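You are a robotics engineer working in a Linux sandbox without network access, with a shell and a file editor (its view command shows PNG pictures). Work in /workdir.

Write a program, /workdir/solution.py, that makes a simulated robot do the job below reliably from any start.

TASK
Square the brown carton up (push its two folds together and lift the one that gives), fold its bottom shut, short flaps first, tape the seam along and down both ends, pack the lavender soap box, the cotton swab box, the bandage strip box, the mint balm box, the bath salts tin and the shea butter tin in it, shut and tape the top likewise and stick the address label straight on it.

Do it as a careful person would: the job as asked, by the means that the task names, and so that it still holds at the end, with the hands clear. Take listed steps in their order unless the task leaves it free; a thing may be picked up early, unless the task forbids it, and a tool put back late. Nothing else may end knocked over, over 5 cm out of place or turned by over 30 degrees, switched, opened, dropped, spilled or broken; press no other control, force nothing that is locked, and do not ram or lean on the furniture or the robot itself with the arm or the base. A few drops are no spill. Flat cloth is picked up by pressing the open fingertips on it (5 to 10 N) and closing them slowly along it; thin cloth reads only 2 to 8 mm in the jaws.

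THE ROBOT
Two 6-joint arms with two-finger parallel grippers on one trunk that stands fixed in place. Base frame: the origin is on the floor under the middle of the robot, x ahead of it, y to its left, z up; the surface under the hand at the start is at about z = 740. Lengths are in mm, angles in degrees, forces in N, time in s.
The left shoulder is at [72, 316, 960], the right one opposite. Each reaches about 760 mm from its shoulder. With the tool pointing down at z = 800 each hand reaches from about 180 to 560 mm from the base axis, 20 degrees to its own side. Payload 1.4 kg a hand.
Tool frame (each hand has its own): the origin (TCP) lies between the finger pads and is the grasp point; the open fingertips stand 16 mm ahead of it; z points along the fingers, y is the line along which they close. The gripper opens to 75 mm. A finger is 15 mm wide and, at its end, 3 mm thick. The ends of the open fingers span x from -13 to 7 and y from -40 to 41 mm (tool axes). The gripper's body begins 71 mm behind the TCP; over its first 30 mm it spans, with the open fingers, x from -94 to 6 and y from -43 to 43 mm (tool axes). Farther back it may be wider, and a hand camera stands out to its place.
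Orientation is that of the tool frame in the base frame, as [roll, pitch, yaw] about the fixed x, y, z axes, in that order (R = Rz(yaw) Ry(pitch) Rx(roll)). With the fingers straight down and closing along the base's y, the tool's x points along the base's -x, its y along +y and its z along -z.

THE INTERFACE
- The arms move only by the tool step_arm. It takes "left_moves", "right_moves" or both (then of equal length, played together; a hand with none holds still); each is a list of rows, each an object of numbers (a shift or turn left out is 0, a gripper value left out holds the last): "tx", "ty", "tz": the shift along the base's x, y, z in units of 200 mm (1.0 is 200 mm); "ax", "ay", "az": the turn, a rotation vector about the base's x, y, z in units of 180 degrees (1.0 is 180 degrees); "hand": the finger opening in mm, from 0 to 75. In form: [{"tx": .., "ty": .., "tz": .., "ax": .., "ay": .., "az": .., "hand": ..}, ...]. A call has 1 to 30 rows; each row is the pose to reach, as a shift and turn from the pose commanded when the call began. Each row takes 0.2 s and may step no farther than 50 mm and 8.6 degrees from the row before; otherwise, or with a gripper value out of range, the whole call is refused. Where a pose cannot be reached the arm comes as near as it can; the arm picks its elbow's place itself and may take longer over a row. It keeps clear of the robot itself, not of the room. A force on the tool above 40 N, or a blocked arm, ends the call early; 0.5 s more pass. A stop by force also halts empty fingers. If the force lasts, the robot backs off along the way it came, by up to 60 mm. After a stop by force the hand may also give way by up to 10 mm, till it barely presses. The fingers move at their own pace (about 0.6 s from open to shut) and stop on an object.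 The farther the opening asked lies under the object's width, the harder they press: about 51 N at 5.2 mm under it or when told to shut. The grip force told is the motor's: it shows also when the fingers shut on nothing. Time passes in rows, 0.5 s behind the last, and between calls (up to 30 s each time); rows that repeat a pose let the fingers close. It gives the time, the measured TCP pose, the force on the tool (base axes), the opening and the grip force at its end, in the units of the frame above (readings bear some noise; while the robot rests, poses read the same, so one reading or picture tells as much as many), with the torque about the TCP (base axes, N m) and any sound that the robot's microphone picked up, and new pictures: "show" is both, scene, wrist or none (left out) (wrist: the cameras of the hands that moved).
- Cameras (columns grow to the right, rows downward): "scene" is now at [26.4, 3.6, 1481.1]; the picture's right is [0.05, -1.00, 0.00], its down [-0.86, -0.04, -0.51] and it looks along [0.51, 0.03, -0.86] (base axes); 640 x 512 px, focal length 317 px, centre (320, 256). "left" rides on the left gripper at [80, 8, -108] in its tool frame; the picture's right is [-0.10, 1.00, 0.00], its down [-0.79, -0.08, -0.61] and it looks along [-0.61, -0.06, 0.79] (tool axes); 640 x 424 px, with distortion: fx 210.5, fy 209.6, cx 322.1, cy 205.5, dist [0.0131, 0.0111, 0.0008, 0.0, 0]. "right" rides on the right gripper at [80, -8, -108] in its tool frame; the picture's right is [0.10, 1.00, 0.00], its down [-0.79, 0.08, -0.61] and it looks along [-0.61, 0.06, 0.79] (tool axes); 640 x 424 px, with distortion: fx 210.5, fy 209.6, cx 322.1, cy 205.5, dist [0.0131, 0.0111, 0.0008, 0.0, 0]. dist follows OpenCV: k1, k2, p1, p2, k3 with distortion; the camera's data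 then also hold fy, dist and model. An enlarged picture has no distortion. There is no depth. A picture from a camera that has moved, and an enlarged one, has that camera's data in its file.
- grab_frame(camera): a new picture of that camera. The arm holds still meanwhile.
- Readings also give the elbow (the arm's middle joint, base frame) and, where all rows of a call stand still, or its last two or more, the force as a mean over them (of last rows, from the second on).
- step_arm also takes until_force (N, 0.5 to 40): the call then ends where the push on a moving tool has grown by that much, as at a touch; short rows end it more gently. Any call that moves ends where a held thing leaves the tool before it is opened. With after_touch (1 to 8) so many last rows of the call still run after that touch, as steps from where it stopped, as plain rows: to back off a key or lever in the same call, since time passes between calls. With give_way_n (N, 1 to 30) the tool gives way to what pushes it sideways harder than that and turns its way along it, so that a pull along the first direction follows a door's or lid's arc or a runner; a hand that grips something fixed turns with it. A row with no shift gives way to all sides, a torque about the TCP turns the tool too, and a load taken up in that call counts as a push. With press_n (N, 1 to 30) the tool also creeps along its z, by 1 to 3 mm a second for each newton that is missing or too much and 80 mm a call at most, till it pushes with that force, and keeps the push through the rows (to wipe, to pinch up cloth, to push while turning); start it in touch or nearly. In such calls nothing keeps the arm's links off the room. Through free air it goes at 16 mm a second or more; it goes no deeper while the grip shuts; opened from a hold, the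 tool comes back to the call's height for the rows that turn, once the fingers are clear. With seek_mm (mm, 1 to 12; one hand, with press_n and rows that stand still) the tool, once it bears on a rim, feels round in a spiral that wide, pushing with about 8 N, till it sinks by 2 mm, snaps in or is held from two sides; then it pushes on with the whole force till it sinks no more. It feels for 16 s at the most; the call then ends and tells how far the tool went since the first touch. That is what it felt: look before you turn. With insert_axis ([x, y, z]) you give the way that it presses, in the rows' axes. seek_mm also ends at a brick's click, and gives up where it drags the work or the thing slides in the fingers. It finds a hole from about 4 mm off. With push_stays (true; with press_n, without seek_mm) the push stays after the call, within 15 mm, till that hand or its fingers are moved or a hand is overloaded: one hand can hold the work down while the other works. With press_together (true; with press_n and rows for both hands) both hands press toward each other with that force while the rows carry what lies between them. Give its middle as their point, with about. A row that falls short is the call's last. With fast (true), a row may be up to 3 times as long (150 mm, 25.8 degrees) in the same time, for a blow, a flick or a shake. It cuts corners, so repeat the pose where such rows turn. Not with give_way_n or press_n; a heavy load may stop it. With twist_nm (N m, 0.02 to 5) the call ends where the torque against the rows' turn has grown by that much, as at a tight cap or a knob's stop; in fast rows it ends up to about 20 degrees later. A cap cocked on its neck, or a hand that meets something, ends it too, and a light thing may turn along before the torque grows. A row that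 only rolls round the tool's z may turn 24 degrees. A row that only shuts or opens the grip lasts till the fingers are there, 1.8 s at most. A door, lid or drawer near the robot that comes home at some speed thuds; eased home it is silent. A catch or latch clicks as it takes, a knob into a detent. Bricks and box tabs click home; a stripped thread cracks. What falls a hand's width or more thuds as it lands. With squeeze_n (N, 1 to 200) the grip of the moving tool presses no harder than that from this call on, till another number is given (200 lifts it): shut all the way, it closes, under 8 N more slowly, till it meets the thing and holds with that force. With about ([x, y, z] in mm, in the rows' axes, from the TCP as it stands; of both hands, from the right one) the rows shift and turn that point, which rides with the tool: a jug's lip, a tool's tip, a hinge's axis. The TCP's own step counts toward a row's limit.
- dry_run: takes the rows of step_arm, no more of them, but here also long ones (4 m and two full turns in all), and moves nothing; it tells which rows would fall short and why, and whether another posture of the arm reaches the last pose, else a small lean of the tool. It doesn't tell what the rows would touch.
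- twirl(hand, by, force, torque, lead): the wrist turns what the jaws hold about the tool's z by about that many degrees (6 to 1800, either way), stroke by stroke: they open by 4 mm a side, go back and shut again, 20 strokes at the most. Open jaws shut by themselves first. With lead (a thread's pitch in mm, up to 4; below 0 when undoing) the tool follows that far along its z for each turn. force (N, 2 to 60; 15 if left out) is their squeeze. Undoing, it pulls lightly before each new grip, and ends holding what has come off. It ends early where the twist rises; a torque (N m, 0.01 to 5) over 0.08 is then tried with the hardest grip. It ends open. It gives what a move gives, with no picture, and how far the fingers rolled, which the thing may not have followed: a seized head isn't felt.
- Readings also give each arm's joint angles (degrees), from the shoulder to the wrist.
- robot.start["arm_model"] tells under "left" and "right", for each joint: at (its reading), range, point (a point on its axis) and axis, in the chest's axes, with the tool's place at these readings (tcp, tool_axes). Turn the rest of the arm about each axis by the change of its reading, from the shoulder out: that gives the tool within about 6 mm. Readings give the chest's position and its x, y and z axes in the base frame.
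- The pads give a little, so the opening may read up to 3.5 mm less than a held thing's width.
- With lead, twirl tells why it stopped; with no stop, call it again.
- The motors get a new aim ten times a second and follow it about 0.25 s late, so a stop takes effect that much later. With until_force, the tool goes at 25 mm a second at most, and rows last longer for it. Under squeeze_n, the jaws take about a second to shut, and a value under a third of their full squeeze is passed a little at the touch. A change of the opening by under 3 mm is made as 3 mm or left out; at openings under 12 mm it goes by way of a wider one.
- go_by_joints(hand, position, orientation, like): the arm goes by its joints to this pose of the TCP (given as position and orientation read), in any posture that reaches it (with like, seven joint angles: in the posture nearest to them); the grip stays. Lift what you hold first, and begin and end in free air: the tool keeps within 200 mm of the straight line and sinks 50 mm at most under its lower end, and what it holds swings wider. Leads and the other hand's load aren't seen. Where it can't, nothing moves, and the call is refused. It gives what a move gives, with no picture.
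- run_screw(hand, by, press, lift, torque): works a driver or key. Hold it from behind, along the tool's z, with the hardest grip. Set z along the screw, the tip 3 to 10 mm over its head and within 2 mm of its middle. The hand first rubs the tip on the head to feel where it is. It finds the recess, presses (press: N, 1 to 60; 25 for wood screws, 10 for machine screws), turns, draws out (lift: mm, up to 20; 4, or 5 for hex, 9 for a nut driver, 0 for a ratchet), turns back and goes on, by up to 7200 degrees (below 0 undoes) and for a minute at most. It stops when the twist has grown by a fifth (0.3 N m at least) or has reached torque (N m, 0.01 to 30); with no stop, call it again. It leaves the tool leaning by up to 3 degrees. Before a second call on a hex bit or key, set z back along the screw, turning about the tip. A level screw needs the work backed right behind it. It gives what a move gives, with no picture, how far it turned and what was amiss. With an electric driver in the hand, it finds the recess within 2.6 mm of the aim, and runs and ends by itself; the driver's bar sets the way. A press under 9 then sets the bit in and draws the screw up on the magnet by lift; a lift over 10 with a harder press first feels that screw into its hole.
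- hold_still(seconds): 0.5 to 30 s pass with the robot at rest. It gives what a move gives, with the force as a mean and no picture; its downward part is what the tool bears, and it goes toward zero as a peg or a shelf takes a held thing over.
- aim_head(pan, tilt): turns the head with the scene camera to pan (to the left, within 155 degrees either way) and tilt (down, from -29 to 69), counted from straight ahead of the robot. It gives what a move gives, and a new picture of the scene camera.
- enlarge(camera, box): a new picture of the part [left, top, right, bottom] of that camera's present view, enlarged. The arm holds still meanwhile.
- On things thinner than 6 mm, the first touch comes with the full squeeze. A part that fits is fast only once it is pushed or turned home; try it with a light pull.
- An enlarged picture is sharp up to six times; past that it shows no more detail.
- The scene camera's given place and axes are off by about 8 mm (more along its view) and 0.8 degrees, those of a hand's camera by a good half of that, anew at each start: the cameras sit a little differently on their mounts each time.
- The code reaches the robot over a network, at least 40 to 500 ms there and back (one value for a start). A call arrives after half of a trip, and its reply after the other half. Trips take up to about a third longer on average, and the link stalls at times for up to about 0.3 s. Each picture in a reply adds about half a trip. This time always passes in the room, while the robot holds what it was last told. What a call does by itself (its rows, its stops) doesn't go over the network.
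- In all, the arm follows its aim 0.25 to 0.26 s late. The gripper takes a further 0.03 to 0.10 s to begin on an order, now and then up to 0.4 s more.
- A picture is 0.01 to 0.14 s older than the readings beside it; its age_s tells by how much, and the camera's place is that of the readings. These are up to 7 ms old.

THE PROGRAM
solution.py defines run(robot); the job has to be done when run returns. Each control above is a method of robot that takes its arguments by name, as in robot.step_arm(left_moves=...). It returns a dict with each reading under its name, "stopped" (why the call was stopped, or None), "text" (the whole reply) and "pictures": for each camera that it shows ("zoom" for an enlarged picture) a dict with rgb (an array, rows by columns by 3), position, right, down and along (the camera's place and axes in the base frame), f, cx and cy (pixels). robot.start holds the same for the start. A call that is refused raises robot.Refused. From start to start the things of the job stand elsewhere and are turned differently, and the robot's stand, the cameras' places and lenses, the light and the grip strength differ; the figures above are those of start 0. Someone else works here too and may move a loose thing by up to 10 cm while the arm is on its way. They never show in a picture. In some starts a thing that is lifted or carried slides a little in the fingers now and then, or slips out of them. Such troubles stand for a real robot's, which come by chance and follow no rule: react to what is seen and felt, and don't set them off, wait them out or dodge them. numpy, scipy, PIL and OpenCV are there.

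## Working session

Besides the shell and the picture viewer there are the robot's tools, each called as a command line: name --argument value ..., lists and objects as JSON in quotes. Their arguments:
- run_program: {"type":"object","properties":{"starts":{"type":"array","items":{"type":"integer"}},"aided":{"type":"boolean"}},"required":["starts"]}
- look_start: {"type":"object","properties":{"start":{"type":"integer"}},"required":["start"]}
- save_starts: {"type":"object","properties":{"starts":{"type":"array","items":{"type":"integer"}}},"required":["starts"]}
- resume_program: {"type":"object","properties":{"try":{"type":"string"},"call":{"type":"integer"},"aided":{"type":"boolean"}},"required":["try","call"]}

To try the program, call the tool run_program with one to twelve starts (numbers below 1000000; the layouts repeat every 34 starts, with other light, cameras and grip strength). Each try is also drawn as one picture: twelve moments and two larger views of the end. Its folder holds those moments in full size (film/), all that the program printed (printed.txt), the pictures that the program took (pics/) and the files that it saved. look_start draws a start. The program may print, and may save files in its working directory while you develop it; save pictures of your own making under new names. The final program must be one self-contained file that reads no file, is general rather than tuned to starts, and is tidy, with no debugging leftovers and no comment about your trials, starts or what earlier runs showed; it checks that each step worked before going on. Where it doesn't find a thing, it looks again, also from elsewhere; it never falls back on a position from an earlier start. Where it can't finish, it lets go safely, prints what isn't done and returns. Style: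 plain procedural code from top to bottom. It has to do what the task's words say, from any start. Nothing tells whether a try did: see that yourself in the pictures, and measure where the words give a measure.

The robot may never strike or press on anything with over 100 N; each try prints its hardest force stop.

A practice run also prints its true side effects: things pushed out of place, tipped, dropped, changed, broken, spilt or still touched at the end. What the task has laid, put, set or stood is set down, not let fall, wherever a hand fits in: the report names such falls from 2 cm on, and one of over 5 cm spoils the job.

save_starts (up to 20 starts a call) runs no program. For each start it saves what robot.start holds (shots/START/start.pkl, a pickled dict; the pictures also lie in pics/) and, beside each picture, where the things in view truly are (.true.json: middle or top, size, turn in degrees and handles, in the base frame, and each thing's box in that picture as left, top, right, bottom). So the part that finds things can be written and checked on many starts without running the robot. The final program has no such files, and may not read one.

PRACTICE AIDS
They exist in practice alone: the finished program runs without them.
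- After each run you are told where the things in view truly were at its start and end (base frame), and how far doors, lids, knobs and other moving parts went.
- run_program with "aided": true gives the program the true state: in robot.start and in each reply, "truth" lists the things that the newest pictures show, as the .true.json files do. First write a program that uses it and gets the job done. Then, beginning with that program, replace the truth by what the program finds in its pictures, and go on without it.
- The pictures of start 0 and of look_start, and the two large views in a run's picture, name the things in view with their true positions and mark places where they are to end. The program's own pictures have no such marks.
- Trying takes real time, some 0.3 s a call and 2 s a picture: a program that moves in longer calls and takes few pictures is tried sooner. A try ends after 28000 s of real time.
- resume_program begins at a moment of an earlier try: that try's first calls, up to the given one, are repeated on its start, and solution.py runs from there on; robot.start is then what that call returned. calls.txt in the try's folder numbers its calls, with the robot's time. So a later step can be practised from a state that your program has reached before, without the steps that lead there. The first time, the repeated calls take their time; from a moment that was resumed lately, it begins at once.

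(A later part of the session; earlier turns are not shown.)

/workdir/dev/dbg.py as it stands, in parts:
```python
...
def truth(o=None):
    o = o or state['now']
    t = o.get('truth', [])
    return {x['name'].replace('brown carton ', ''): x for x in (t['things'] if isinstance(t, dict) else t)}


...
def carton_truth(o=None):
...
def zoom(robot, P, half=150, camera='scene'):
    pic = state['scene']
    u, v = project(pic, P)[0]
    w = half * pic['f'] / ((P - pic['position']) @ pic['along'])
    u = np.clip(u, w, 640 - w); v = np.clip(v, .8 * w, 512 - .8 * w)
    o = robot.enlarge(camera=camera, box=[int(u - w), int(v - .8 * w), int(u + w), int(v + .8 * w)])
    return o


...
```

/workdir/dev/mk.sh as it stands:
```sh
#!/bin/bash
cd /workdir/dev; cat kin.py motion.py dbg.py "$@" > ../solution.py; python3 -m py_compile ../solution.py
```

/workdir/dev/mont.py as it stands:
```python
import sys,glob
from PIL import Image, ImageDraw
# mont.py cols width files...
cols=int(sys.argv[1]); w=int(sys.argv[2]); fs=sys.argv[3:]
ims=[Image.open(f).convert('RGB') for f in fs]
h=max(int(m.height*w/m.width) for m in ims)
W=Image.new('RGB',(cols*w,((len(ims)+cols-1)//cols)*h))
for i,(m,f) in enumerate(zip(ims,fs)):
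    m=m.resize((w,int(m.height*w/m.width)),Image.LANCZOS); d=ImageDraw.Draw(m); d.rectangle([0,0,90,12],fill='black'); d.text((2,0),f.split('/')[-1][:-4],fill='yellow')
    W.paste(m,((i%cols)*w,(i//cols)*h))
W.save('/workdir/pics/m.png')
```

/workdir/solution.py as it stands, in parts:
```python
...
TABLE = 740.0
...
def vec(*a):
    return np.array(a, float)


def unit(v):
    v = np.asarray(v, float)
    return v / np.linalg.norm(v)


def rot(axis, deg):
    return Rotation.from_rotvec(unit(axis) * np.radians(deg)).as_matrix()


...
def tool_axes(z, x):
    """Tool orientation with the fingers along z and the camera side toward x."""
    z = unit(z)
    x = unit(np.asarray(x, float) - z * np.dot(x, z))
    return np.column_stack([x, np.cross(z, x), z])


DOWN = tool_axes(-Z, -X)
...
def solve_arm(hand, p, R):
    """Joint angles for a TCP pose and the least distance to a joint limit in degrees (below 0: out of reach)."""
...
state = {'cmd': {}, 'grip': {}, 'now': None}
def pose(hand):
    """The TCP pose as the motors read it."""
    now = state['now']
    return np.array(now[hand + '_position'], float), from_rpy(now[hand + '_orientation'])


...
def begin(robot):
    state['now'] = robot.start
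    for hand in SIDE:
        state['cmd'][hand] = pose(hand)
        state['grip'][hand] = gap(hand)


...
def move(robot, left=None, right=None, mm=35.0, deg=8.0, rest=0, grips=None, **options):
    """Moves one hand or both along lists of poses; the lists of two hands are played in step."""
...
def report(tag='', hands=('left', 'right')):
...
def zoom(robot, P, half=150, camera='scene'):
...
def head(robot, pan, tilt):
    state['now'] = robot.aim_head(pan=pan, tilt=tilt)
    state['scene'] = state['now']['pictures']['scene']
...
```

View /workdir/pics/m.png

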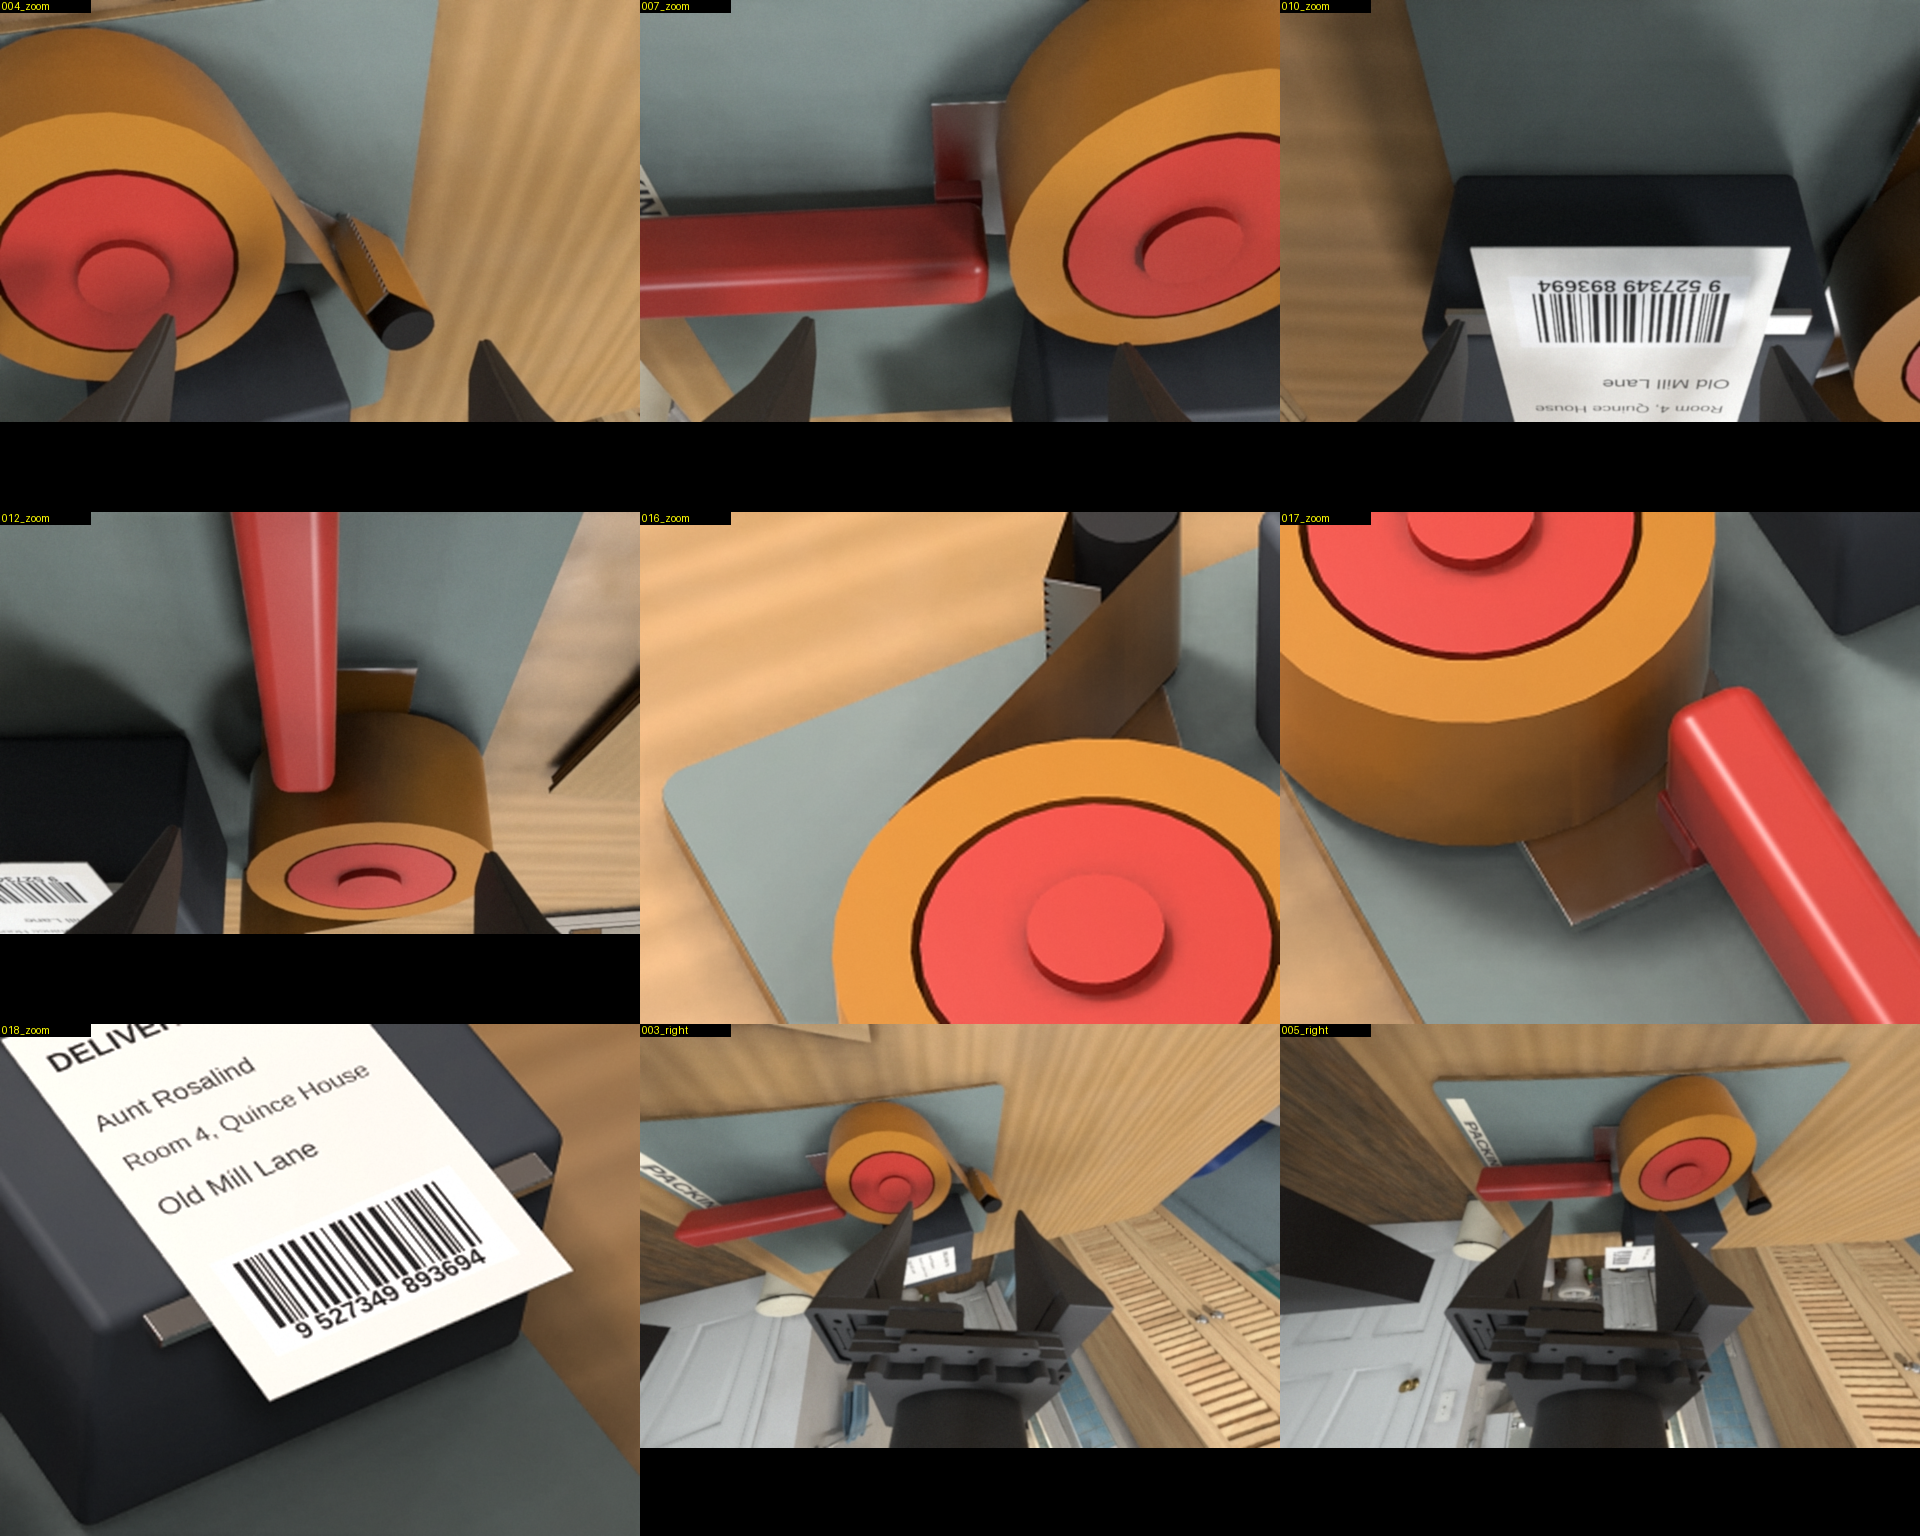

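```bash
cd /workdir; cat > dev/ortho.py <<'E'
import sys,json,numpy as np,cv2
from PIL import Image
def load(f):
    j=json.load(open(f[:-4]+'.json')); p={k:(np.array(v) if isinstance(v,list) else v) for k,v in j.items()}
    p['rgb']=np.array(Image.open(f).convert('RGB')); return p
def ortho(p,z,x0,x1,y0,y1,s=2,grid=20):
    xs=np.arange(x1,x0,-1/s); ys=np.arange(y1,y0,-1/s)
    P=np.stack([*np.meshgrid(xs,ys,indexing='ij'),np.full((len(xs),len(ys)),z)],-1)-p['position']
    d=P@p['along']; u=p['cx']+p['f']*(P@p['right'])/d-.5; v=p['cy']+p.get('fy',p['f'])*(P@p['down'])/d-.5
    im=cv2.remap(p['rgb'],u.astype('f4'),v.astype('f4'),cv2.INTER_LINEAR).copy()
    for x in range(int(np.ceil(x0/grid))*grid,x1,grid):
        r=int((x1-x)*s); cv2.putText(im,str(x),(0,r),0,.35,(0,0,255)); im[min(r,len(xs)-1),::6]=(0,255,255)
    for y in range(int(np.ceil(y0/grid))*grid,y1,grid):
        c=int((y1-y)*s); cv2.putText(im,str(y),(c-12,10),0,.35,(0,0,255)); im[::6,min(c,len(ys)-1)]=(0,255,255)
    return im
if __name__=='__main__':
    a=sys.argv; Image.fromarray(ortho(load(a[1]),*map(int,a[2:]))).save('/workdir/pics/m.png')
E
cat runs/003_start0/pics/007_zoom.json; python3 -c "
import sys; sys.path.insert(0,'dev')
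from ortho import *
p=load('runs/003_start0/pics/007_zoom.png')
Image.fromarray(np.hstack([ortho(p,803,280,630,-360,-190,2.5),ortho(p,824,280,630,-500,-320,2.5),ortho(p,749,280,630,-520,-190,2.5)])).save('pics/m.png')"
```

```text
{"position": [37.8, -0.1, 1494.2], "right": [-0.0012, -1.0, 0.0], "down": [-0.7655, 0.0009, -0.6435], "along": [0.6435, -0.0008, -0.7655], "f": 1266.4, "cx": -200.0, "cy": 24.0, "age_s": 0.093}
```

View /workdir/pics/m.png

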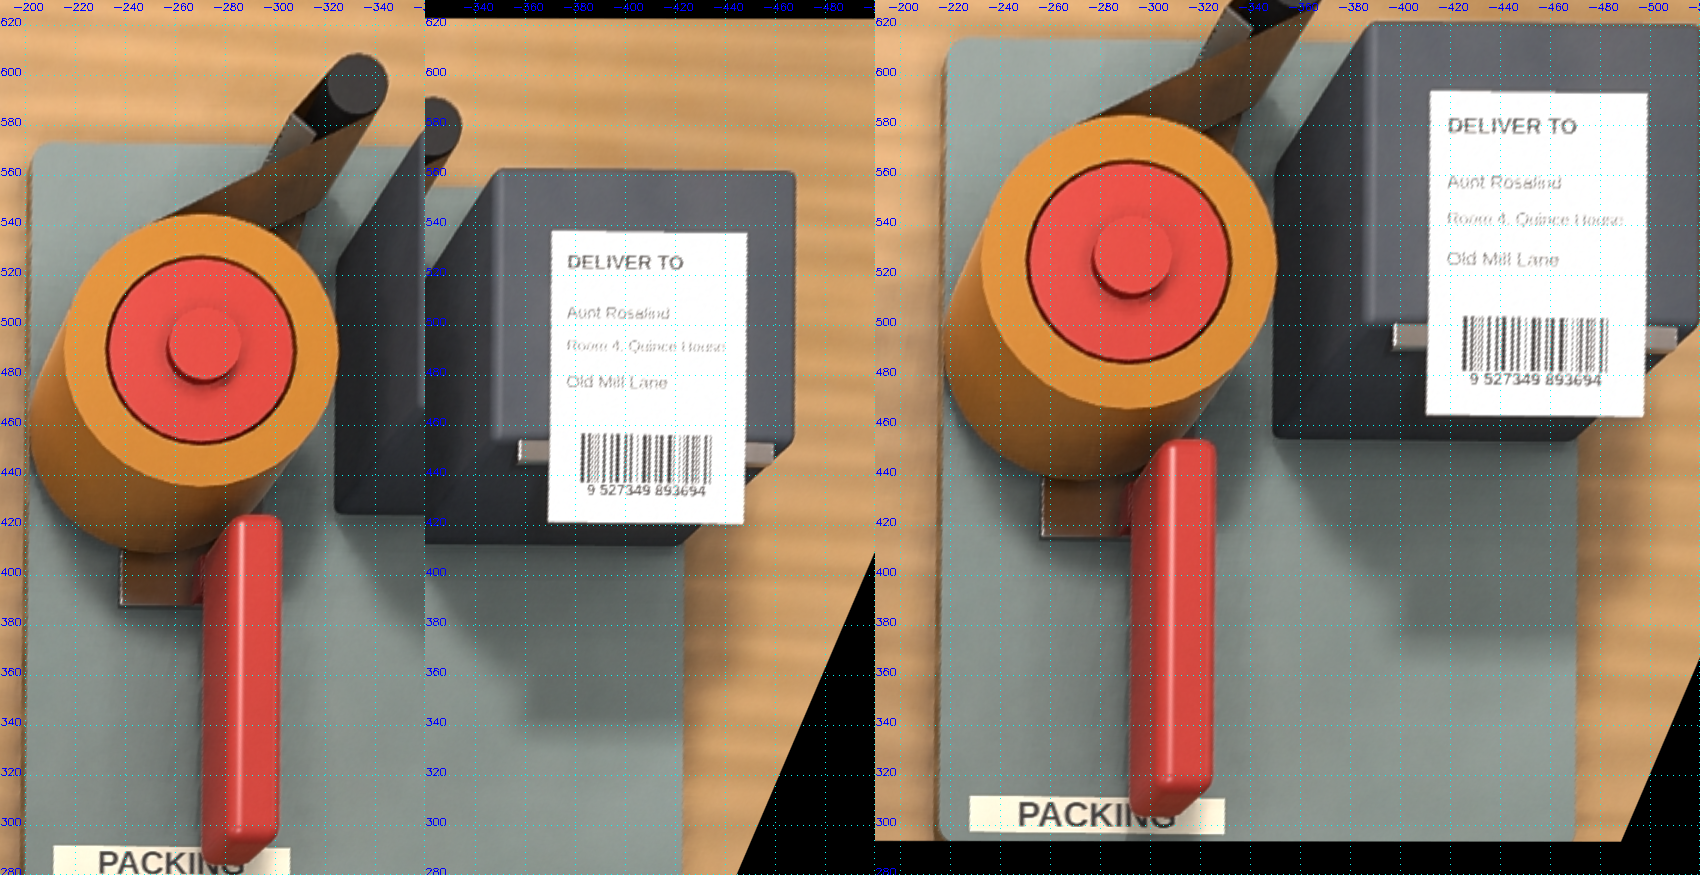

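```bash
cd /workdir/dev; cat > e2.py <<'E'
def run(robot):
    begin(robot)
    move(robot, left=(vec(150, 560, 1000), DOWN))
    head(robot, 0, 50)
    C = state['scene']['position']
    P = vec(430, -20, 1050)
    a = unit(P - C)
    # side view (along tool y), view along tool x
    z1 = unit(np.cross(a, np.cross(Y, a)))
    poses = [(tool_axes(z1, np.cross(a, z1)), 75), (tool_axes(z1, a), 75), (tool_axes(z1, a), 0), (tool_axes(z1, -np.cross(a, z1)), 0)]
    for R, g in poses:
        Q = (P + 70 * R[:, 2], R)
        print(solve_arm('right', *Q))
        if solve_arm('right', *Q)[1] < 0: continue
        move(robot, right=Q, rest=3, grips={'right': g})
        report()
        o = zoom(robot, P, 130)
        print(repr(pose('right')))
E
./mk.sh e2.py; cd ..; python3 -c "
from solution import *
C=vec(38,0,1494)
for P in [vec(430,-20,1050),vec(400,0,1100),vec(300,50,1100)]:
  a=unit(P-C); z1 = unit(np.cross(a, np.cross(Y, a)))
  for R in [tool_axes(z1, np.cross(a, z1)), tool_axes(z1, a), tool_axes(z1,-a),tool_axes(z1, -np.cross(a, z1))]:
    print(P,R[:,0].round(1),*map(np.round,solve_arm('right',P+70*R[:,2],R)))
"
```

```text
[ 430.  -20. 1050.] [ 0.7 -0.   0.7] [  29.   24.  124.  -55.   30. -134.] -16.0
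[ 430.  -20. 1050.] [ 0.7 -0.  -0.7] [ 29.  16. 117. -41.  30. -44.] 28.0
[ 430.  -20. 1050.] [-0.7  0.   0.7] [ 25.  33. 109. -49.  26. 136.] -18.0
[ 430.  -20. 1050.] [-0.7  0.  -0.7] [ 25.  27. 103. -36.  26.  46.] 24.0
[ 400.    0. 1100.] [ 0.7 -0.   0.7] [  33.   15.  124.  -49.   33. -133.] -15.0
[ 400.    0. 1100.] [ 0.7  0.  -0.7] [ 33.   9. 115. -34.  33. -43.] 31.0
[ 400.    0. 1100.] [-0.7 -0.   0.7] [ 29.  25. 110. -45.  29. 137.] -19.0
[ 400.    0. 1100.] [-0.7  0.  -0.7] [ 29.  20. 102. -32.  29.  47.] 27.0
[ 300.   50. 1100.] [0.8 0.  0.6] [  51.    9.  134.  -61.   47. -119.] -1.0
[ 300.   50. 1100.] [ 0.6  0.1 -0.8] [ 48.   2. 126. -46.  45. -29.] 42.0
[ 300.   50. 1100.] [-0.6 -0.1  0.8] [ 44.  20. 125. -62.  41. 152.] -34.0
[ 300.   50. 1100.] [-0.8 -0.  -0.6] [ 42.  13. 117. -48.  39.  62.] 37.0
```

run_program --starts '[0]'

```text
start 0: the program ran to its end; ended at 15 s after 8 calls; force stops 0; side effects: none; picture: runs/005_start0/film.png
truly, at the start (base frame, mm): brown carton middle [428.0, 104.0, 742.0], turned -101.0 degrees; lavender soap box middle [505.0, 297.0, 763.0], turned 178.0 degrees; brown carton inside top [387.0, 111.0, 818.0], turned -101.0 degrees; cotton swab box middle [395.0, 300.0, 764.0], turned 178.0 degrees; bandage strip box middle [507.0, 382.0, 762.0], turned 178.0 degrees; mint balm box middle [397.0, 385.0, 766.0], turned 178.0 degrees; bath salts tin middle [510.0, 462.0, 773.0], turned 178.0 degrees; shea butter tin middle [400.0, 465.0, 766.0], turned 178.0 degrees; address label middle [480.0, -398.0, 824.0], turned -90.0 degrees; brown carton back bottom flap middle [316.0, -28.0, 751.0], turned to 0.0 degrees (shut 90.0, open 0.0); brown carton right bottom flap middle [313.0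, -63.0, 744.0], turned to -0.0 degrees (shut 90.0, open 0.0); brown carton front bottom flap middle [343.0, 120.0, 742.0], turned to 0.0 degrees (shut 90.0, open 0.0); brown carton back wall middle [401.0, -44.0, 751.0], turned to 178.0 degrees (shut 90.0, open 0.0); brown carton left bottom flap middle [354.0, 153.0, 748.0], turned to 0.0 degrees (shut 90.0, open 0.0); brown carton left wall middle [435.0, 138.0, 748.0], turned to 2.0 degrees (shut 90.0, open 0.0); brown carton back top flap middle [485.0, -60.0, 751.0], turned to 0.0 degrees (shut 90.0, open 0.0)
truly, at the end (base frame, mm): brown carton middle [428.0, 104.0, 742.0], turned -101.0 degrees; lavender soap box middle [505.0, 297.0, 763.0], turned 178.0 degrees; brown carton inside top [387.0, 111.0, 818.0], turned -101.0 degrees; cotton swab box middle [395.0, 300.0, 764.0], turned 178.0 degrees; bandage strip box middle [507.0, 382.0, 762.0], turned 178.0 degrees; mint balm box middle [397.0, 385.0, 766.0], turned 178.0 degrees; bath salts tin middle [510.0, 462.0, 773.0], turned 178.0 degrees; shea butter tin middle [400.0, 465.0, 766.0], turned 178.0 degrees; address label middle [480.0, -398.0, 824.0], turned -90.0 degrees; brown carton left wall middle [435.0, 138.0, 748.0], turned to 2.0 degrees (shut 90.0, open 0.0); brown carton back wall middle [401.0, -44.0, 751.0], turned to 178.0 degrees (shut 90.0, open 0.0); brown carton front top flap middle [513.0, 88.0, 742.0], turned to 0.0 degrees (shut 90.0, open 0.0); brown carton left top flap middle [516.0, 123.0, 748.0], turned to 0.0 degrees (shut 90.0, open 0.0); brown carton front bottom flap middle [343.0, 120.0, 742.0], turned to 0.0 degrees (shut 90.0, open 0.0); brown carton left bottom flap middle [354.0, 153.0, 748.0], turned to 0.0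 degrees (shut 90.0, open 0.0); brown carton back top flap middle [485.0, -60.0, 751.0], turned to 0.0 degrees (shut 90.0, open 0.0)
truly, parts that move: brown carton back bottom flap turns from 90 (shut) to 0 (open) degrees: 0 at the start, 0 to 0 on the way, 0 at the end; brown carton right bottom flap turns from 90 (shut) to 0 (open) degrees: -0 at the start, -0 to -0 on the way, -0 at the end; brown carton front bottom flap turns from 90 (shut) to 0 (open) degrees: 0 at the start, 0 to 0 on the way, 0 at the end; brown carton back wall turns from 90 (shut) to 0 (open) degrees: 178 at the start, 178 to 178 on the way, 178 at the end; brown carton left bottom flap turns from 90 (shut) to 0 (open) degrees: 0 at the start, 0 to 0 on the way, 0 at the end; brown carton left wall turns from 90 (shut) to 0 (open) degrees: 2 at the start, 2 to 2 on the way, 2 at the end; brown carton back top flap turns from 90 (shut) to 0 (open) degrees: 0 at the start, 0 to 0 on the way, 0 at the end; brown carton front top flap turns from 90 (shut) to 0 (open) degrees: 0 at the start, 0 to 0 on the way, 0 at the end
(array([  28.70173012,   23.73770368,  123.73400126,  -54.57455738,
         30.0138656 , -133.98785795]), np.float64(-15.987857950831199))
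(array([ 28.6210995 ,  16.15605718, 117.26439391, -40.51622871,
        29.93333829, -43.99602507]), np.float64(27.933338290709138))
[7.6]  | l p[149. 560. 999.] e[-1. -0. -1.] a[0. 0. 0.] F[-1. -3. -0.] g75 | r p[ 432.   50. 1047.] e[-0. -0. -1.] a[-0.  1. -1.] F[-3. -2.  0.] g75
(array([ 431.5,   49.6, 1047.2]), array([[ 0.65344883, -0.75632966,  0.03114604],
       [-0.04111152,  0.00562578,  0.99913873],
       [-0.75585347, -0.65416649, -0.0274177 ]]))
(array([ 28.6210995 ,  16.15605718, 117.26439391, -40.51622871,
        29.93333829, -43.99602507]), np.float64(27.933338290709138))
[10.1]  | l p[150. 560. 999.] e[-0. -0. -1.] a[0. 0. 0.] F[-1. -1.  0.] g75 | r p[ 432.   50. 1048.] e[-0. -0.  0.] a[-0.  0. -0.] F[1. 1. 1.] g0
(array([ 431.5,   49.9, 1048.4]), array([[ 6.60344148e-01, -7.50580281e-01,  2.39759961e-02],
       [-3.57629607e-02,  4.59370307e-04,  9.99360195e-01],
       [-7.50111070e-01, -6.60779109e-01, -2.65396306e-02]]))
(array([ 24.62577022,  26.99072978, 102.56021786, -36.23802588,
        25.94385776,  45.54163845]), np.float64(23.943857764515343))
[14.2]  | l p[150. 560. 999.] e[-0. -0. -1.] a[0. 0. 0.] F[-0. -1.  0.] g75 | r p[ 431.   50. 1049.] e[-0.  0.  1.] a[-0. -0. -0.] F[-2. -0. -1.] g0
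(array([ 431.3,   50. , 1048.9]), array([[-0.74779695, -0.66354326,  0.02258453],
       [-0.00130515,  0.03548566,  0.99936933],
       [-0.66392621,  0.74729586, -0.0274021 ]]))
```

```bash
cd /workdir; d=$(ls -d runs/* | tail -1); python3 dev/mont.py 3 640 $(ls $d/pics/*zoom.png); ls $d/pics/*zoom.png
```

```text
runs/005_start0/pics/005_zoom.png
runs/005_start0/pics/007_zoom.png
runs/005_start0/pics/010_zoom.png
```

View /workdir/pics/m.png

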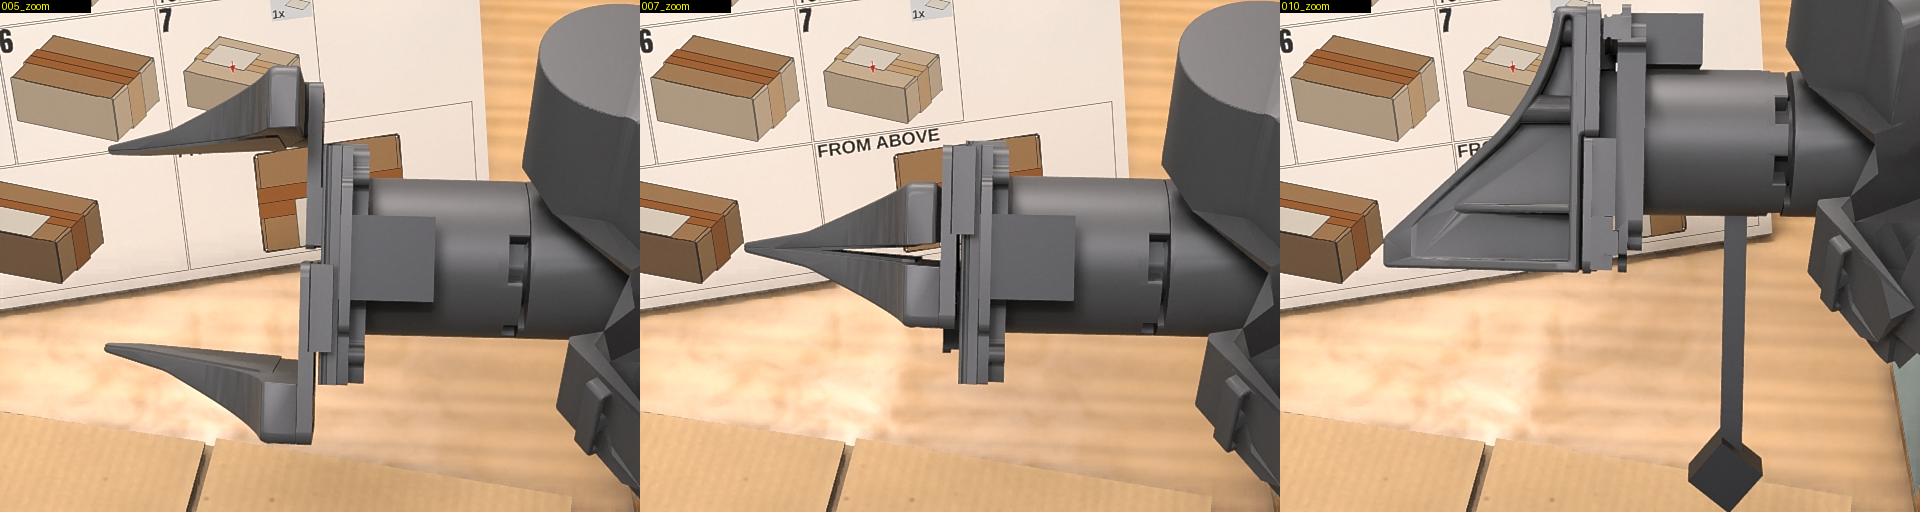

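```bash
cd /workdir/dev; cat >> dbg.py <<'E'


def tip_pose(tip, R, off=(0, 0, 16)):
    return tip - R @ vec(*off), R
E
cat > e3.py <<'E'
def run(robot):
    begin(robot)
    T = truth()
    c = vec(*T['brown carton']['centre']); c[2] = TABLE
    u = rot(Z, T['brown carton']['yaw']) @ X; v = np.cross(Z, u)
    RL = rot(v, -30) @ tool_axes(-Z, -v)
    RR = rot(v, 15) @ tool_axes(-Z, -v)
    print(RL[:, 2], RR[:, 2])
    lf, rf = c - 128 * u, c + 278 * u
    move(robot, left=[tip_pose(lf + 200 * Z, RL), tip_pose(lf + 25 * Z, RL)], right=[tip_pose(rf + 200 * Z, RR), tip_pose(rf + 25 * Z, RR)], grips={'left': 0, 'right': 0}, rest=2)
    report('above')
    head(robot, 0, 58)
    zoom(robot, c + 75 * u, 260)
    for h, p, R in (('left', lf, RL), ('right', rf, RR)):
        for z in (15, 10, 5, 0, -5, -10):
            move(robot, **{h: tip_pose(p + z * Z, R)}, rest=1)
            report(f'z{z}', [h])
        move(robot, **{h: tip_pose(p + 20 * Z, R)})
        move(robot, **{h: tip_pose(p - 15 * Z, R)}, mm=3, until_force=5)
        report('touch', [h]); print(state['now']['text'][:300])
    zoom(robot, c + 75 * u, 260)
    carton_truth()
E
./mk.sh e3.py; cd ..; python3 -c "
from solution import *
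v=vec(.98,-.19,0);print((rot(v, -30) @ tool_axes(-Z, -v))[:,2])"
```

```text
[-0.09516669 -0.49085976 -0.8660254 ]
```

run_program --starts '[0]' --aided true

```text
start 0: the program ran to its end; ended at 26 s after 20 calls; force stops 0; side effects: none; picture: runs/006_start0/film.png
truly, at the start (base frame, mm): brown carton middle [428.0, 104.0, 742.0], turned -101.0 degrees; lavender soap box middle [505.0, 297.0, 763.0], turned 178.0 degrees; brown carton inside top [387.0, 111.0, 818.0], turned -101.0 degrees; cotton swab box middle [395.0, 300.0, 764.0], turned 178.0 degrees; bandage strip box middle [507.0, 382.0, 762.0], turned 178.0 degrees; mint balm box middle [397.0, 385.0, 766.0], turned 178.0 degrees; bath salts tin middle [510.0, 462.0, 773.0], turned 178.0 degrees; shea butter tin middle [400.0, 465.0, 766.0], turned 178.0 degrees; address label middle [480.0, -398.0, 824.0], turned -90.0 degrees; brown carton back bottom flap middle [316.0, -28.0, 751.0], turned to 0.0 degrees (shut 90.0, open 0.0); brown carton right bottom flap middle [313.0, -63.0, 744.0], turned to -0.0 degrees (shut 90.0, open 0.0); brown carton front bottom flap middle [343.0, 120.0, 742.0], turned to 0.0 degrees (shut 90.0, open 0.0); brown carton back wall middle [401.0, -44.0, 751.0], turned to 178.0 degrees (shut 90.0, open 0.0); brown carton left bottom flap middle [354.0, 153.0, 748.0], turned to 0.0 degrees (shut 90.0, open 0.0); brown carton left wall middle [435.0, 138.0, 748.0], turned to 2.0 degrees (shut 90.0, open 0.0); brown carton back top flap middle [485.0, -60.0, 751.0], turned to 0.0 degrees (shut 90.0, open 0.0)
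truly, at the end (base frame, mm): brown carton middle [428.0, 104.0, 742.0], turned -101.0 degrees; lavender soap box middle [505.0, 297.0, 763.0], turned 178.0 degrees; brown carton inside top [387.0, 111.0, 818.0], turned -101.0 degrees; cotton swab box middle [395.0, 300.0, 764.0], turned 178.0 degrees; bandage strip box middle [507.0, 382.0, 762.0], turned 178.0 degrees; mint balm box middle [397.0, 385.0, 766.0], turned 178.0 degrees; bath salts tin middle [510.0, 462.0, 773.0], turned 178.0 degrees; shea butter tin middle [400.0, 465.0, 766.0], turned 178.0 degrees; address label middle [480.0, -398.0, 824.0], turned -90.0 degrees; brown carton right wall middle [394.0, -78.0, 744.0], turned to 2.0 degrees (shut 90.0, open 0.0); brown carton left wall middle [435.0, 138.0, 748.0], turned to 2.0 degrees (shut 90.0, open 0.0); brown carton right bottom flap middle [313.0, -63.0, 744.0], turned to -0.0 degrees (shut 90.0, open 0.0); brown carton left top flap middle [516.0, 123.0, 748.0], turned to 0.0 degrees (shut 90.0, open 0.0); brown carton back wall middle [401.0, -44.0, 751.0], turned to 178.0 degrees (shut 90.0, open 0.0); brown carton left bottom flap middle [354.0, 153.0, 748.0], turned to 0.0 degrees (shut 90.0, open 0.0); red tape gun middle [453.0, -272.0, 778.0], turned 0.0 degrees
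truly, parts that move: brown carton back bottom flap turns from 90 (shut) to 0 (open) degrees: 0 at the start, 0 to 0 on the way, 0 at the end; brown carton right bottom flap turns from 90 (shut) to 0 (open) degrees: -0 at the start, -0 to -0 on the way, -0 at the end; brown carton front bottom flap turns from 90 (shut) to 0 (open) degrees: 0 at the start, 0 to 0 on the way, 0 at the end; brown carton back wall turns from 90 (shut) to 0 (open) degrees: 178 at the start, 178 to 178 on the way, 178 at the end; brown carton left bottom flap turns from 90 (shut) to 0 (open) degrees: 0 at the start, 0 to 0 on the way, 0 at the end; brown carton left wall turns from 90 (shut) to 0 (open) degrees: 2 at the start, 2 to 2 on the way, 2 at the end; brown carton back top flap turns from 90 (shut) to 0 (open) degrees: 0 at the start, 0 to 0 on the way, 0 at the end; brown carton left top flap turns from 90 (shut) to 0 (open) degrees: 0 at the start, 0 to 0 on the way, 0 at the end
[-0.0954045  -0.49081359 -0.8660254 ] [ 0.049385    0.25406381 -0.96592583]
[4.5] above | l p[454. 239. 782.] e[-0.  1.  3.] a[ 0. -0.  0.] F[-3. -1.  0.] g0 | r p[ 376. -175.  782.] e[ 2. -2.  1.] a[-0.  0. -0.] F[0. 0. 2.] g0
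[7.2] z15 | l p[453. 240. 772.] e[-1.  2.  3.] a[ 0. -0.  0.] F[ 1. -1.  2.] g0
[8.4] z10 | l p[454. 240. 765.] e[0. 2. 1.] a[ 0. -0.  0.] F[-5.  1.  1.] g0
[9.5] z5 | l p[454. 239. 760.] e[0. 2. 1.] a[ 0. -0.  0.] F[-2. -0.  1.] g0
[10.6] z0 | l p[454. 239. 757.] e[-0.  1.  3.] a[-0. -0.  0.] F[ 2. -0.  4.] g0
[11.8] z-5 | l p[453. 238. 756.] e[-1.  1.  7.] a[-0. -0.  0.] F[ 1.  2. 10.] g0
[12.9] z-10 | l p[453. 238. 755.] e[-1.  0. 11.] a[-1.  0.  1.] F[-0.  6. 17.] g0
[15.2] touch | l p[453. 238. 772.] e[0. 0. 0.] a[0. 0. 0.] F[ 0. -0. -1.] g0 STOP stopped in row 3 (left hand): the force on the tool changed by as much as was asked; the commanded pose now lies on the row's line, as far along as the tool got
t: 15.2
left_position: [453.2, 237.5, 771.5]
left_orientation: [-149.4, 0.1, 169.5]
left_wrist_force: [0.4, -0.1, -0.8]
left_ft_torque: [-0.02, 0.0, 0.02]
left_finger_gap: 0.0
left_gripper_force: 36.2
left_joint angles: [-1.6, 55.9, 0.0, 76.2, 54.9, 60.1, -14.0]
left_elbow: [299.1, 307.1, 1107.7]
ri
[16.3] z15 | r p[ 376. -176.  772.] e[ 2. -3.  2.] a[-0.  0. -0.] F[-0.  0.  2.] g0
[17.5] z10 | r p[ 375. -175.  767.] e[ 1. -2.  2.] a[-0.  0. -0.] F[-0. -0.  1.] g0
[18.7] z5 | r p[ 375. -174.  762.] e[ 1. -2.  2.] a[-0.  0. -0.] F[-1.  0.  1.] g0
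[19.8] z0 | r p[ 376. -175.  758.] e[ 2. -2.  2.] a[-0.  0. -0.] F[0. 0. 2.] g0
[20.9] z-5 | r p[ 375. -174.  755.] e[ 1. -1.  4.] a[-0.  0. -0.] F[-3. -1.  6.] g0
[22.0] z-10 | r p[ 375. -174.  754.] e[ 1. -1.  8.] a[-0.  1.  0.] F[-7. -2. 21.] g0
[25.6] touch | r p[ 374. -175.  755.] e[0. 0. 0.] a[0. 0. 0.] F[-2. -1.  2.] g0 STOP stopped in row 10 (right hand): the force on the tool changed by as much as was asked; the commanded pose now lies on the row's line, as far along as the tool got
t: 25.6
left_position: [455.0, 236.7, 773.3]
left_orientation: [-149.7, 0.2, 169.3]
left_wrist_force: [0.6, -0.2, 0.3]
left_ft_torque: [0.0, -0.02, 0.02]
left_finger_gap: 0.0
left_gripper_force: 36.7
left_joint angles: [-1.4, 56.0, 0.0, 75.4, 55.4, 60.4, -14.0]
left_elbow: [298.9, 306.1, 1108.0]
rig
   T: c[428.0, 104.0, 742.0] y-101.0 t0 sz[220.0, 96.0, 4.0] lw=2 rbf=-0 ltf=0 bw=178 lbf=0
```

```bash
cd /workdir; cat > dev/v.sh <<'E'
#!/bin/bash
# v.sh cols width [glob] : montage of the last run's zooms
cd /workdir; d=$(ls -dt runs/* | head -1); echo $d; python3 dev/mont.py $1 $2 $(ls $d/pics/*${3:-zoom}.png | tail -${4:-12})
E
chmod +x dev/v.sh; dev/v.sh 2 640; d=$(ls -dt runs/* | head -1); cat $d/printed.txt | cut -c1-200
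```

```text
runs/006_start0
[-0.0954045  -0.49081359 -0.8660254 ] [ 0.049385    0.25406381 -0.96592583]
[4.5] above | l p[454. 239. 782.] e[-0.  1.  3.] a[ 0. -0.  0.] F[-3. -1.  0.] g0 | r p[ 376. -175.  782.] e[ 2. -2.  1.] a[-0.  0. -0.] F[0. 0. 2.] g0
[7.2] z15 | l p[453. 240. 772.] e[-1.  2.  3.] a[ 0. -0.  0.] F[ 1. -1.  2.] g0
[8.4] z10 | l p[454. 240. 765.] e[0. 2. 1.] a[ 0. -0.  0.] F[-5.  1.  1.] g0
[9.5] z5 | l p[454. 239. 760.] e[0. 2. 1.] a[ 0. -0.  0.] F[-2. -0.  1.] g0
[10.6] z0 | l p[454. 239. 757.] e[-0.  1.  3.] a[-0. -0.  0.] F[ 2. -0.  4.] g0
[11.8] z-5 | l p[453. 238. 756.] e[-1.  1.  7.] a[-0. -0.  0.] F[ 1.  2. 10.] g0
[12.9] z-10 | l p[453. 238. 755.] e[-1.  0. 11.] a[-1.  0.  1.] F[-0.  6. 17.] g0
[15.2] touch | l p[453. 238. 772.] e[0. 0. 0.] a[0. 0. 0.] F[ 0. -0. -1.] g0 STOP stopped in row 3 (left hand): the force on the tool changed by as much as was asked; the commanded pose now lies on th
t: 15.2
left_position: [453.2, 237.5, 771.5]
left_orientation: [-149.4, 0.1, 169.5]
left_wrist_force: [0.4, -0.1, -0.8]
left_ft_torque: [-0.02, 0.0, 0.02]
left_finger_gap: 0.0
left_gripper_force: 36.2
left_joint angles: [-1.6, 55.9, 0.0, 76.2, 54.9, 60.1, -14.0]
left_elbow: [299.1, 307.1, 1107.7]
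ri
[16.3] z15 | r p[ 376. -176.  772.] e[ 2. -3.  2.] a[-0.  0. -0.] F[-0.  0.  2.] g0
[17.5] z10 | r p[ 375. -175.  767.] e[ 1. -2.  2.] a[-0.  0. -0.] F[-0. -0.  1.] g0
[18.7] z5 | r p[ 375. -174.  762.] e[ 1. -2.  2.] a[-0.  0. -0.] F[-1.  0.  1.] g0
[19.8] z0 | r p[ 376. -175.  758.] e[ 2. -2.  2.] a[-0.  0. -0.] F[0. 0. 2.] g0
[20.9] z-5 | r p[ 375. -174.  755.] e[ 1. -1.  4.] a[-0.  0. -0.] F[-3. -1.  6.] g0
[22.0] z-10 | r p[ 375. -174.  754.] e[ 1. -1.  8.] a[-0.  1.  0.] F[-7. -2. 21.] g0
[25.6] touch | r p[ 374. -175.  755.] e[0. 0. 0.] a[0. 0. 0.] F[-2. -1.  2.] g0 STOP stopped in row 10 (right hand): the force on the tool changed by as much as was asked; the commanded pose now lies 
t: 25.6
left_position: [455.0, 236.7, 773.3]
left_orientation: [-149.7, 0.2, 169.3]
left_wrist_force: [0.6, -0.2, 0.3]
left_ft_torque: [0.0, -0.02, 0.02]
left_finger_gap: 0.0
left_gripper_force: 36.7
left_joint angles: [-1.4, 56.0, 0.0, 75.4, 55.4, 60.4, -14.0]
left_elbow: [298.9, 306.1, 1108.0]
rig
   T: c[428.0, 104.0, 742.0] y-101.0 t0 sz[220.0, 96.0, 4.0] lw=2 rbf=-0 ltf=0 bw=178 lbf=0 
```

View /workdir/pics/m.png

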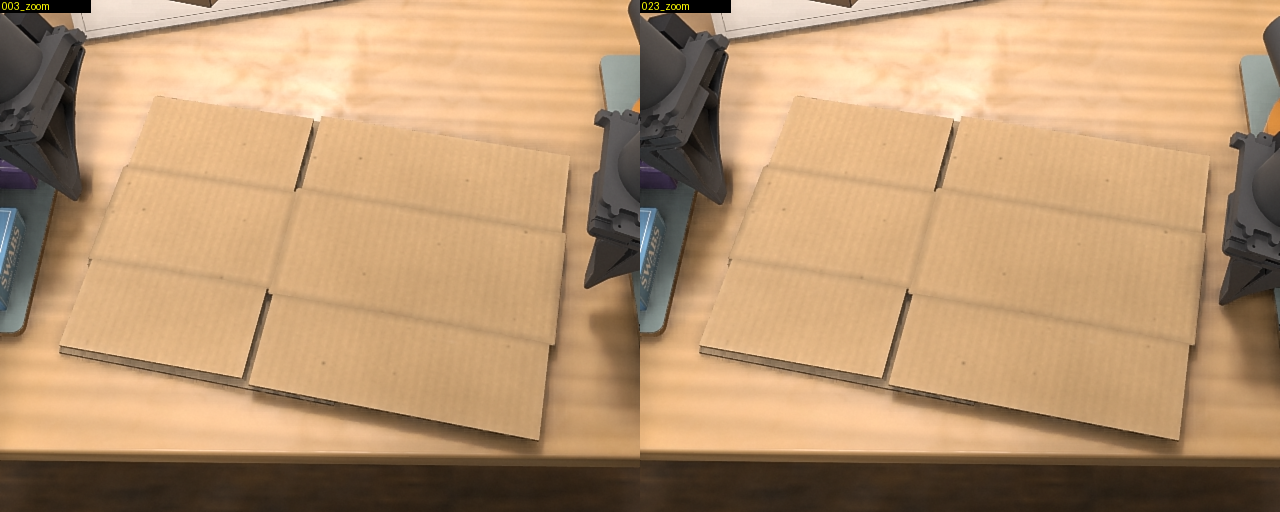

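```bash
cd /workdir/dev; cat > e3.py <<'E'
def run(robot):
    begin(robot)
    T = truth()
    c = vec(*T['brown carton']['centre']); c[2] = TABLE
    u = rot(Z, T['brown carton']['yaw']) @ X; v = np.cross(Z, u)
    RL = rot(v, -35) @ tool_axes(-Z, -v)
    RR = rot(v, 15) @ tool_axes(-Z, -v)
    lf, rf = c - 124 * u, c + 274 * u
    move(robot, left=[tip_pose(lf + 200 * Z, RL), tip_pose(lf + 25 * Z, RL)], right=[tip_pose(rf + 200 * Z, RR), tip_pose(rf + 25 * Z, RR)], grips={'left': 0, 'right': 0}, rest=2)
    head(robot, 0, 58)
    move(robot, left=tip_pose(lf - 1 * Z, RL), right=tip_pose(rf + 0 * Z, RR), mm=8)
    report('down')
    move(robot, left=tip_pose(c - 110 * u - 1 * Z, RL), right=tip_pose(c + 258 * u + 1 * Z, RR), mm=4)
    report('pinch')
    zoom(robot, c + 75 * u + 40 * Z, 260); carton_truth()
    def arc(a, r=146):
        return tip_pose(c + 110 * u + r * (np.cos(np.radians(a)) * u + np.sin(np.radians(a)) * Z), RR)
    last = 0
    for a in (10, 25, 50, 90, 110):
        move(robot, right=[arc(b, 146 if b < 40 else 140) for b in np.linspace(last, a, 5)[1:]], mm=8); last = a
        report(f'arc {a}')
        zoom(robot, c + 75 * u + 40 * Z, 260); carton_truth()
    move(robot, right=[arc(b, 140) for b in (100, 90, 80, 70, 60)], mm=8)
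    report('back')
    zoom(robot, c + 75 * u + 40 * Z, 260); carton_truth()
    move(robot, right=[tip_pose(c + 270 * u + 150 * Z, RR)], mm=8)
    zoom(robot, c + 75 * u + 40 * Z, 260); carton_truth()
    state['now'] = robot.hold_still(seconds=10); carton_truth()
    zoom(robot, c + 75 * u + 40 * Z, 260); carton_truth()
E
sed -i 's/^    return o$/    state["seen"] = o\n    return o/; s/    o = o or state\[.now.\]/    o = o or max((state["now"], state.get("seen", state["now"])), key=lambda r: r.get("t", 1e9) if "truth" in r else -1)/' dbg.py; ./mk.sh e3.py
```

```text
(no output)
```

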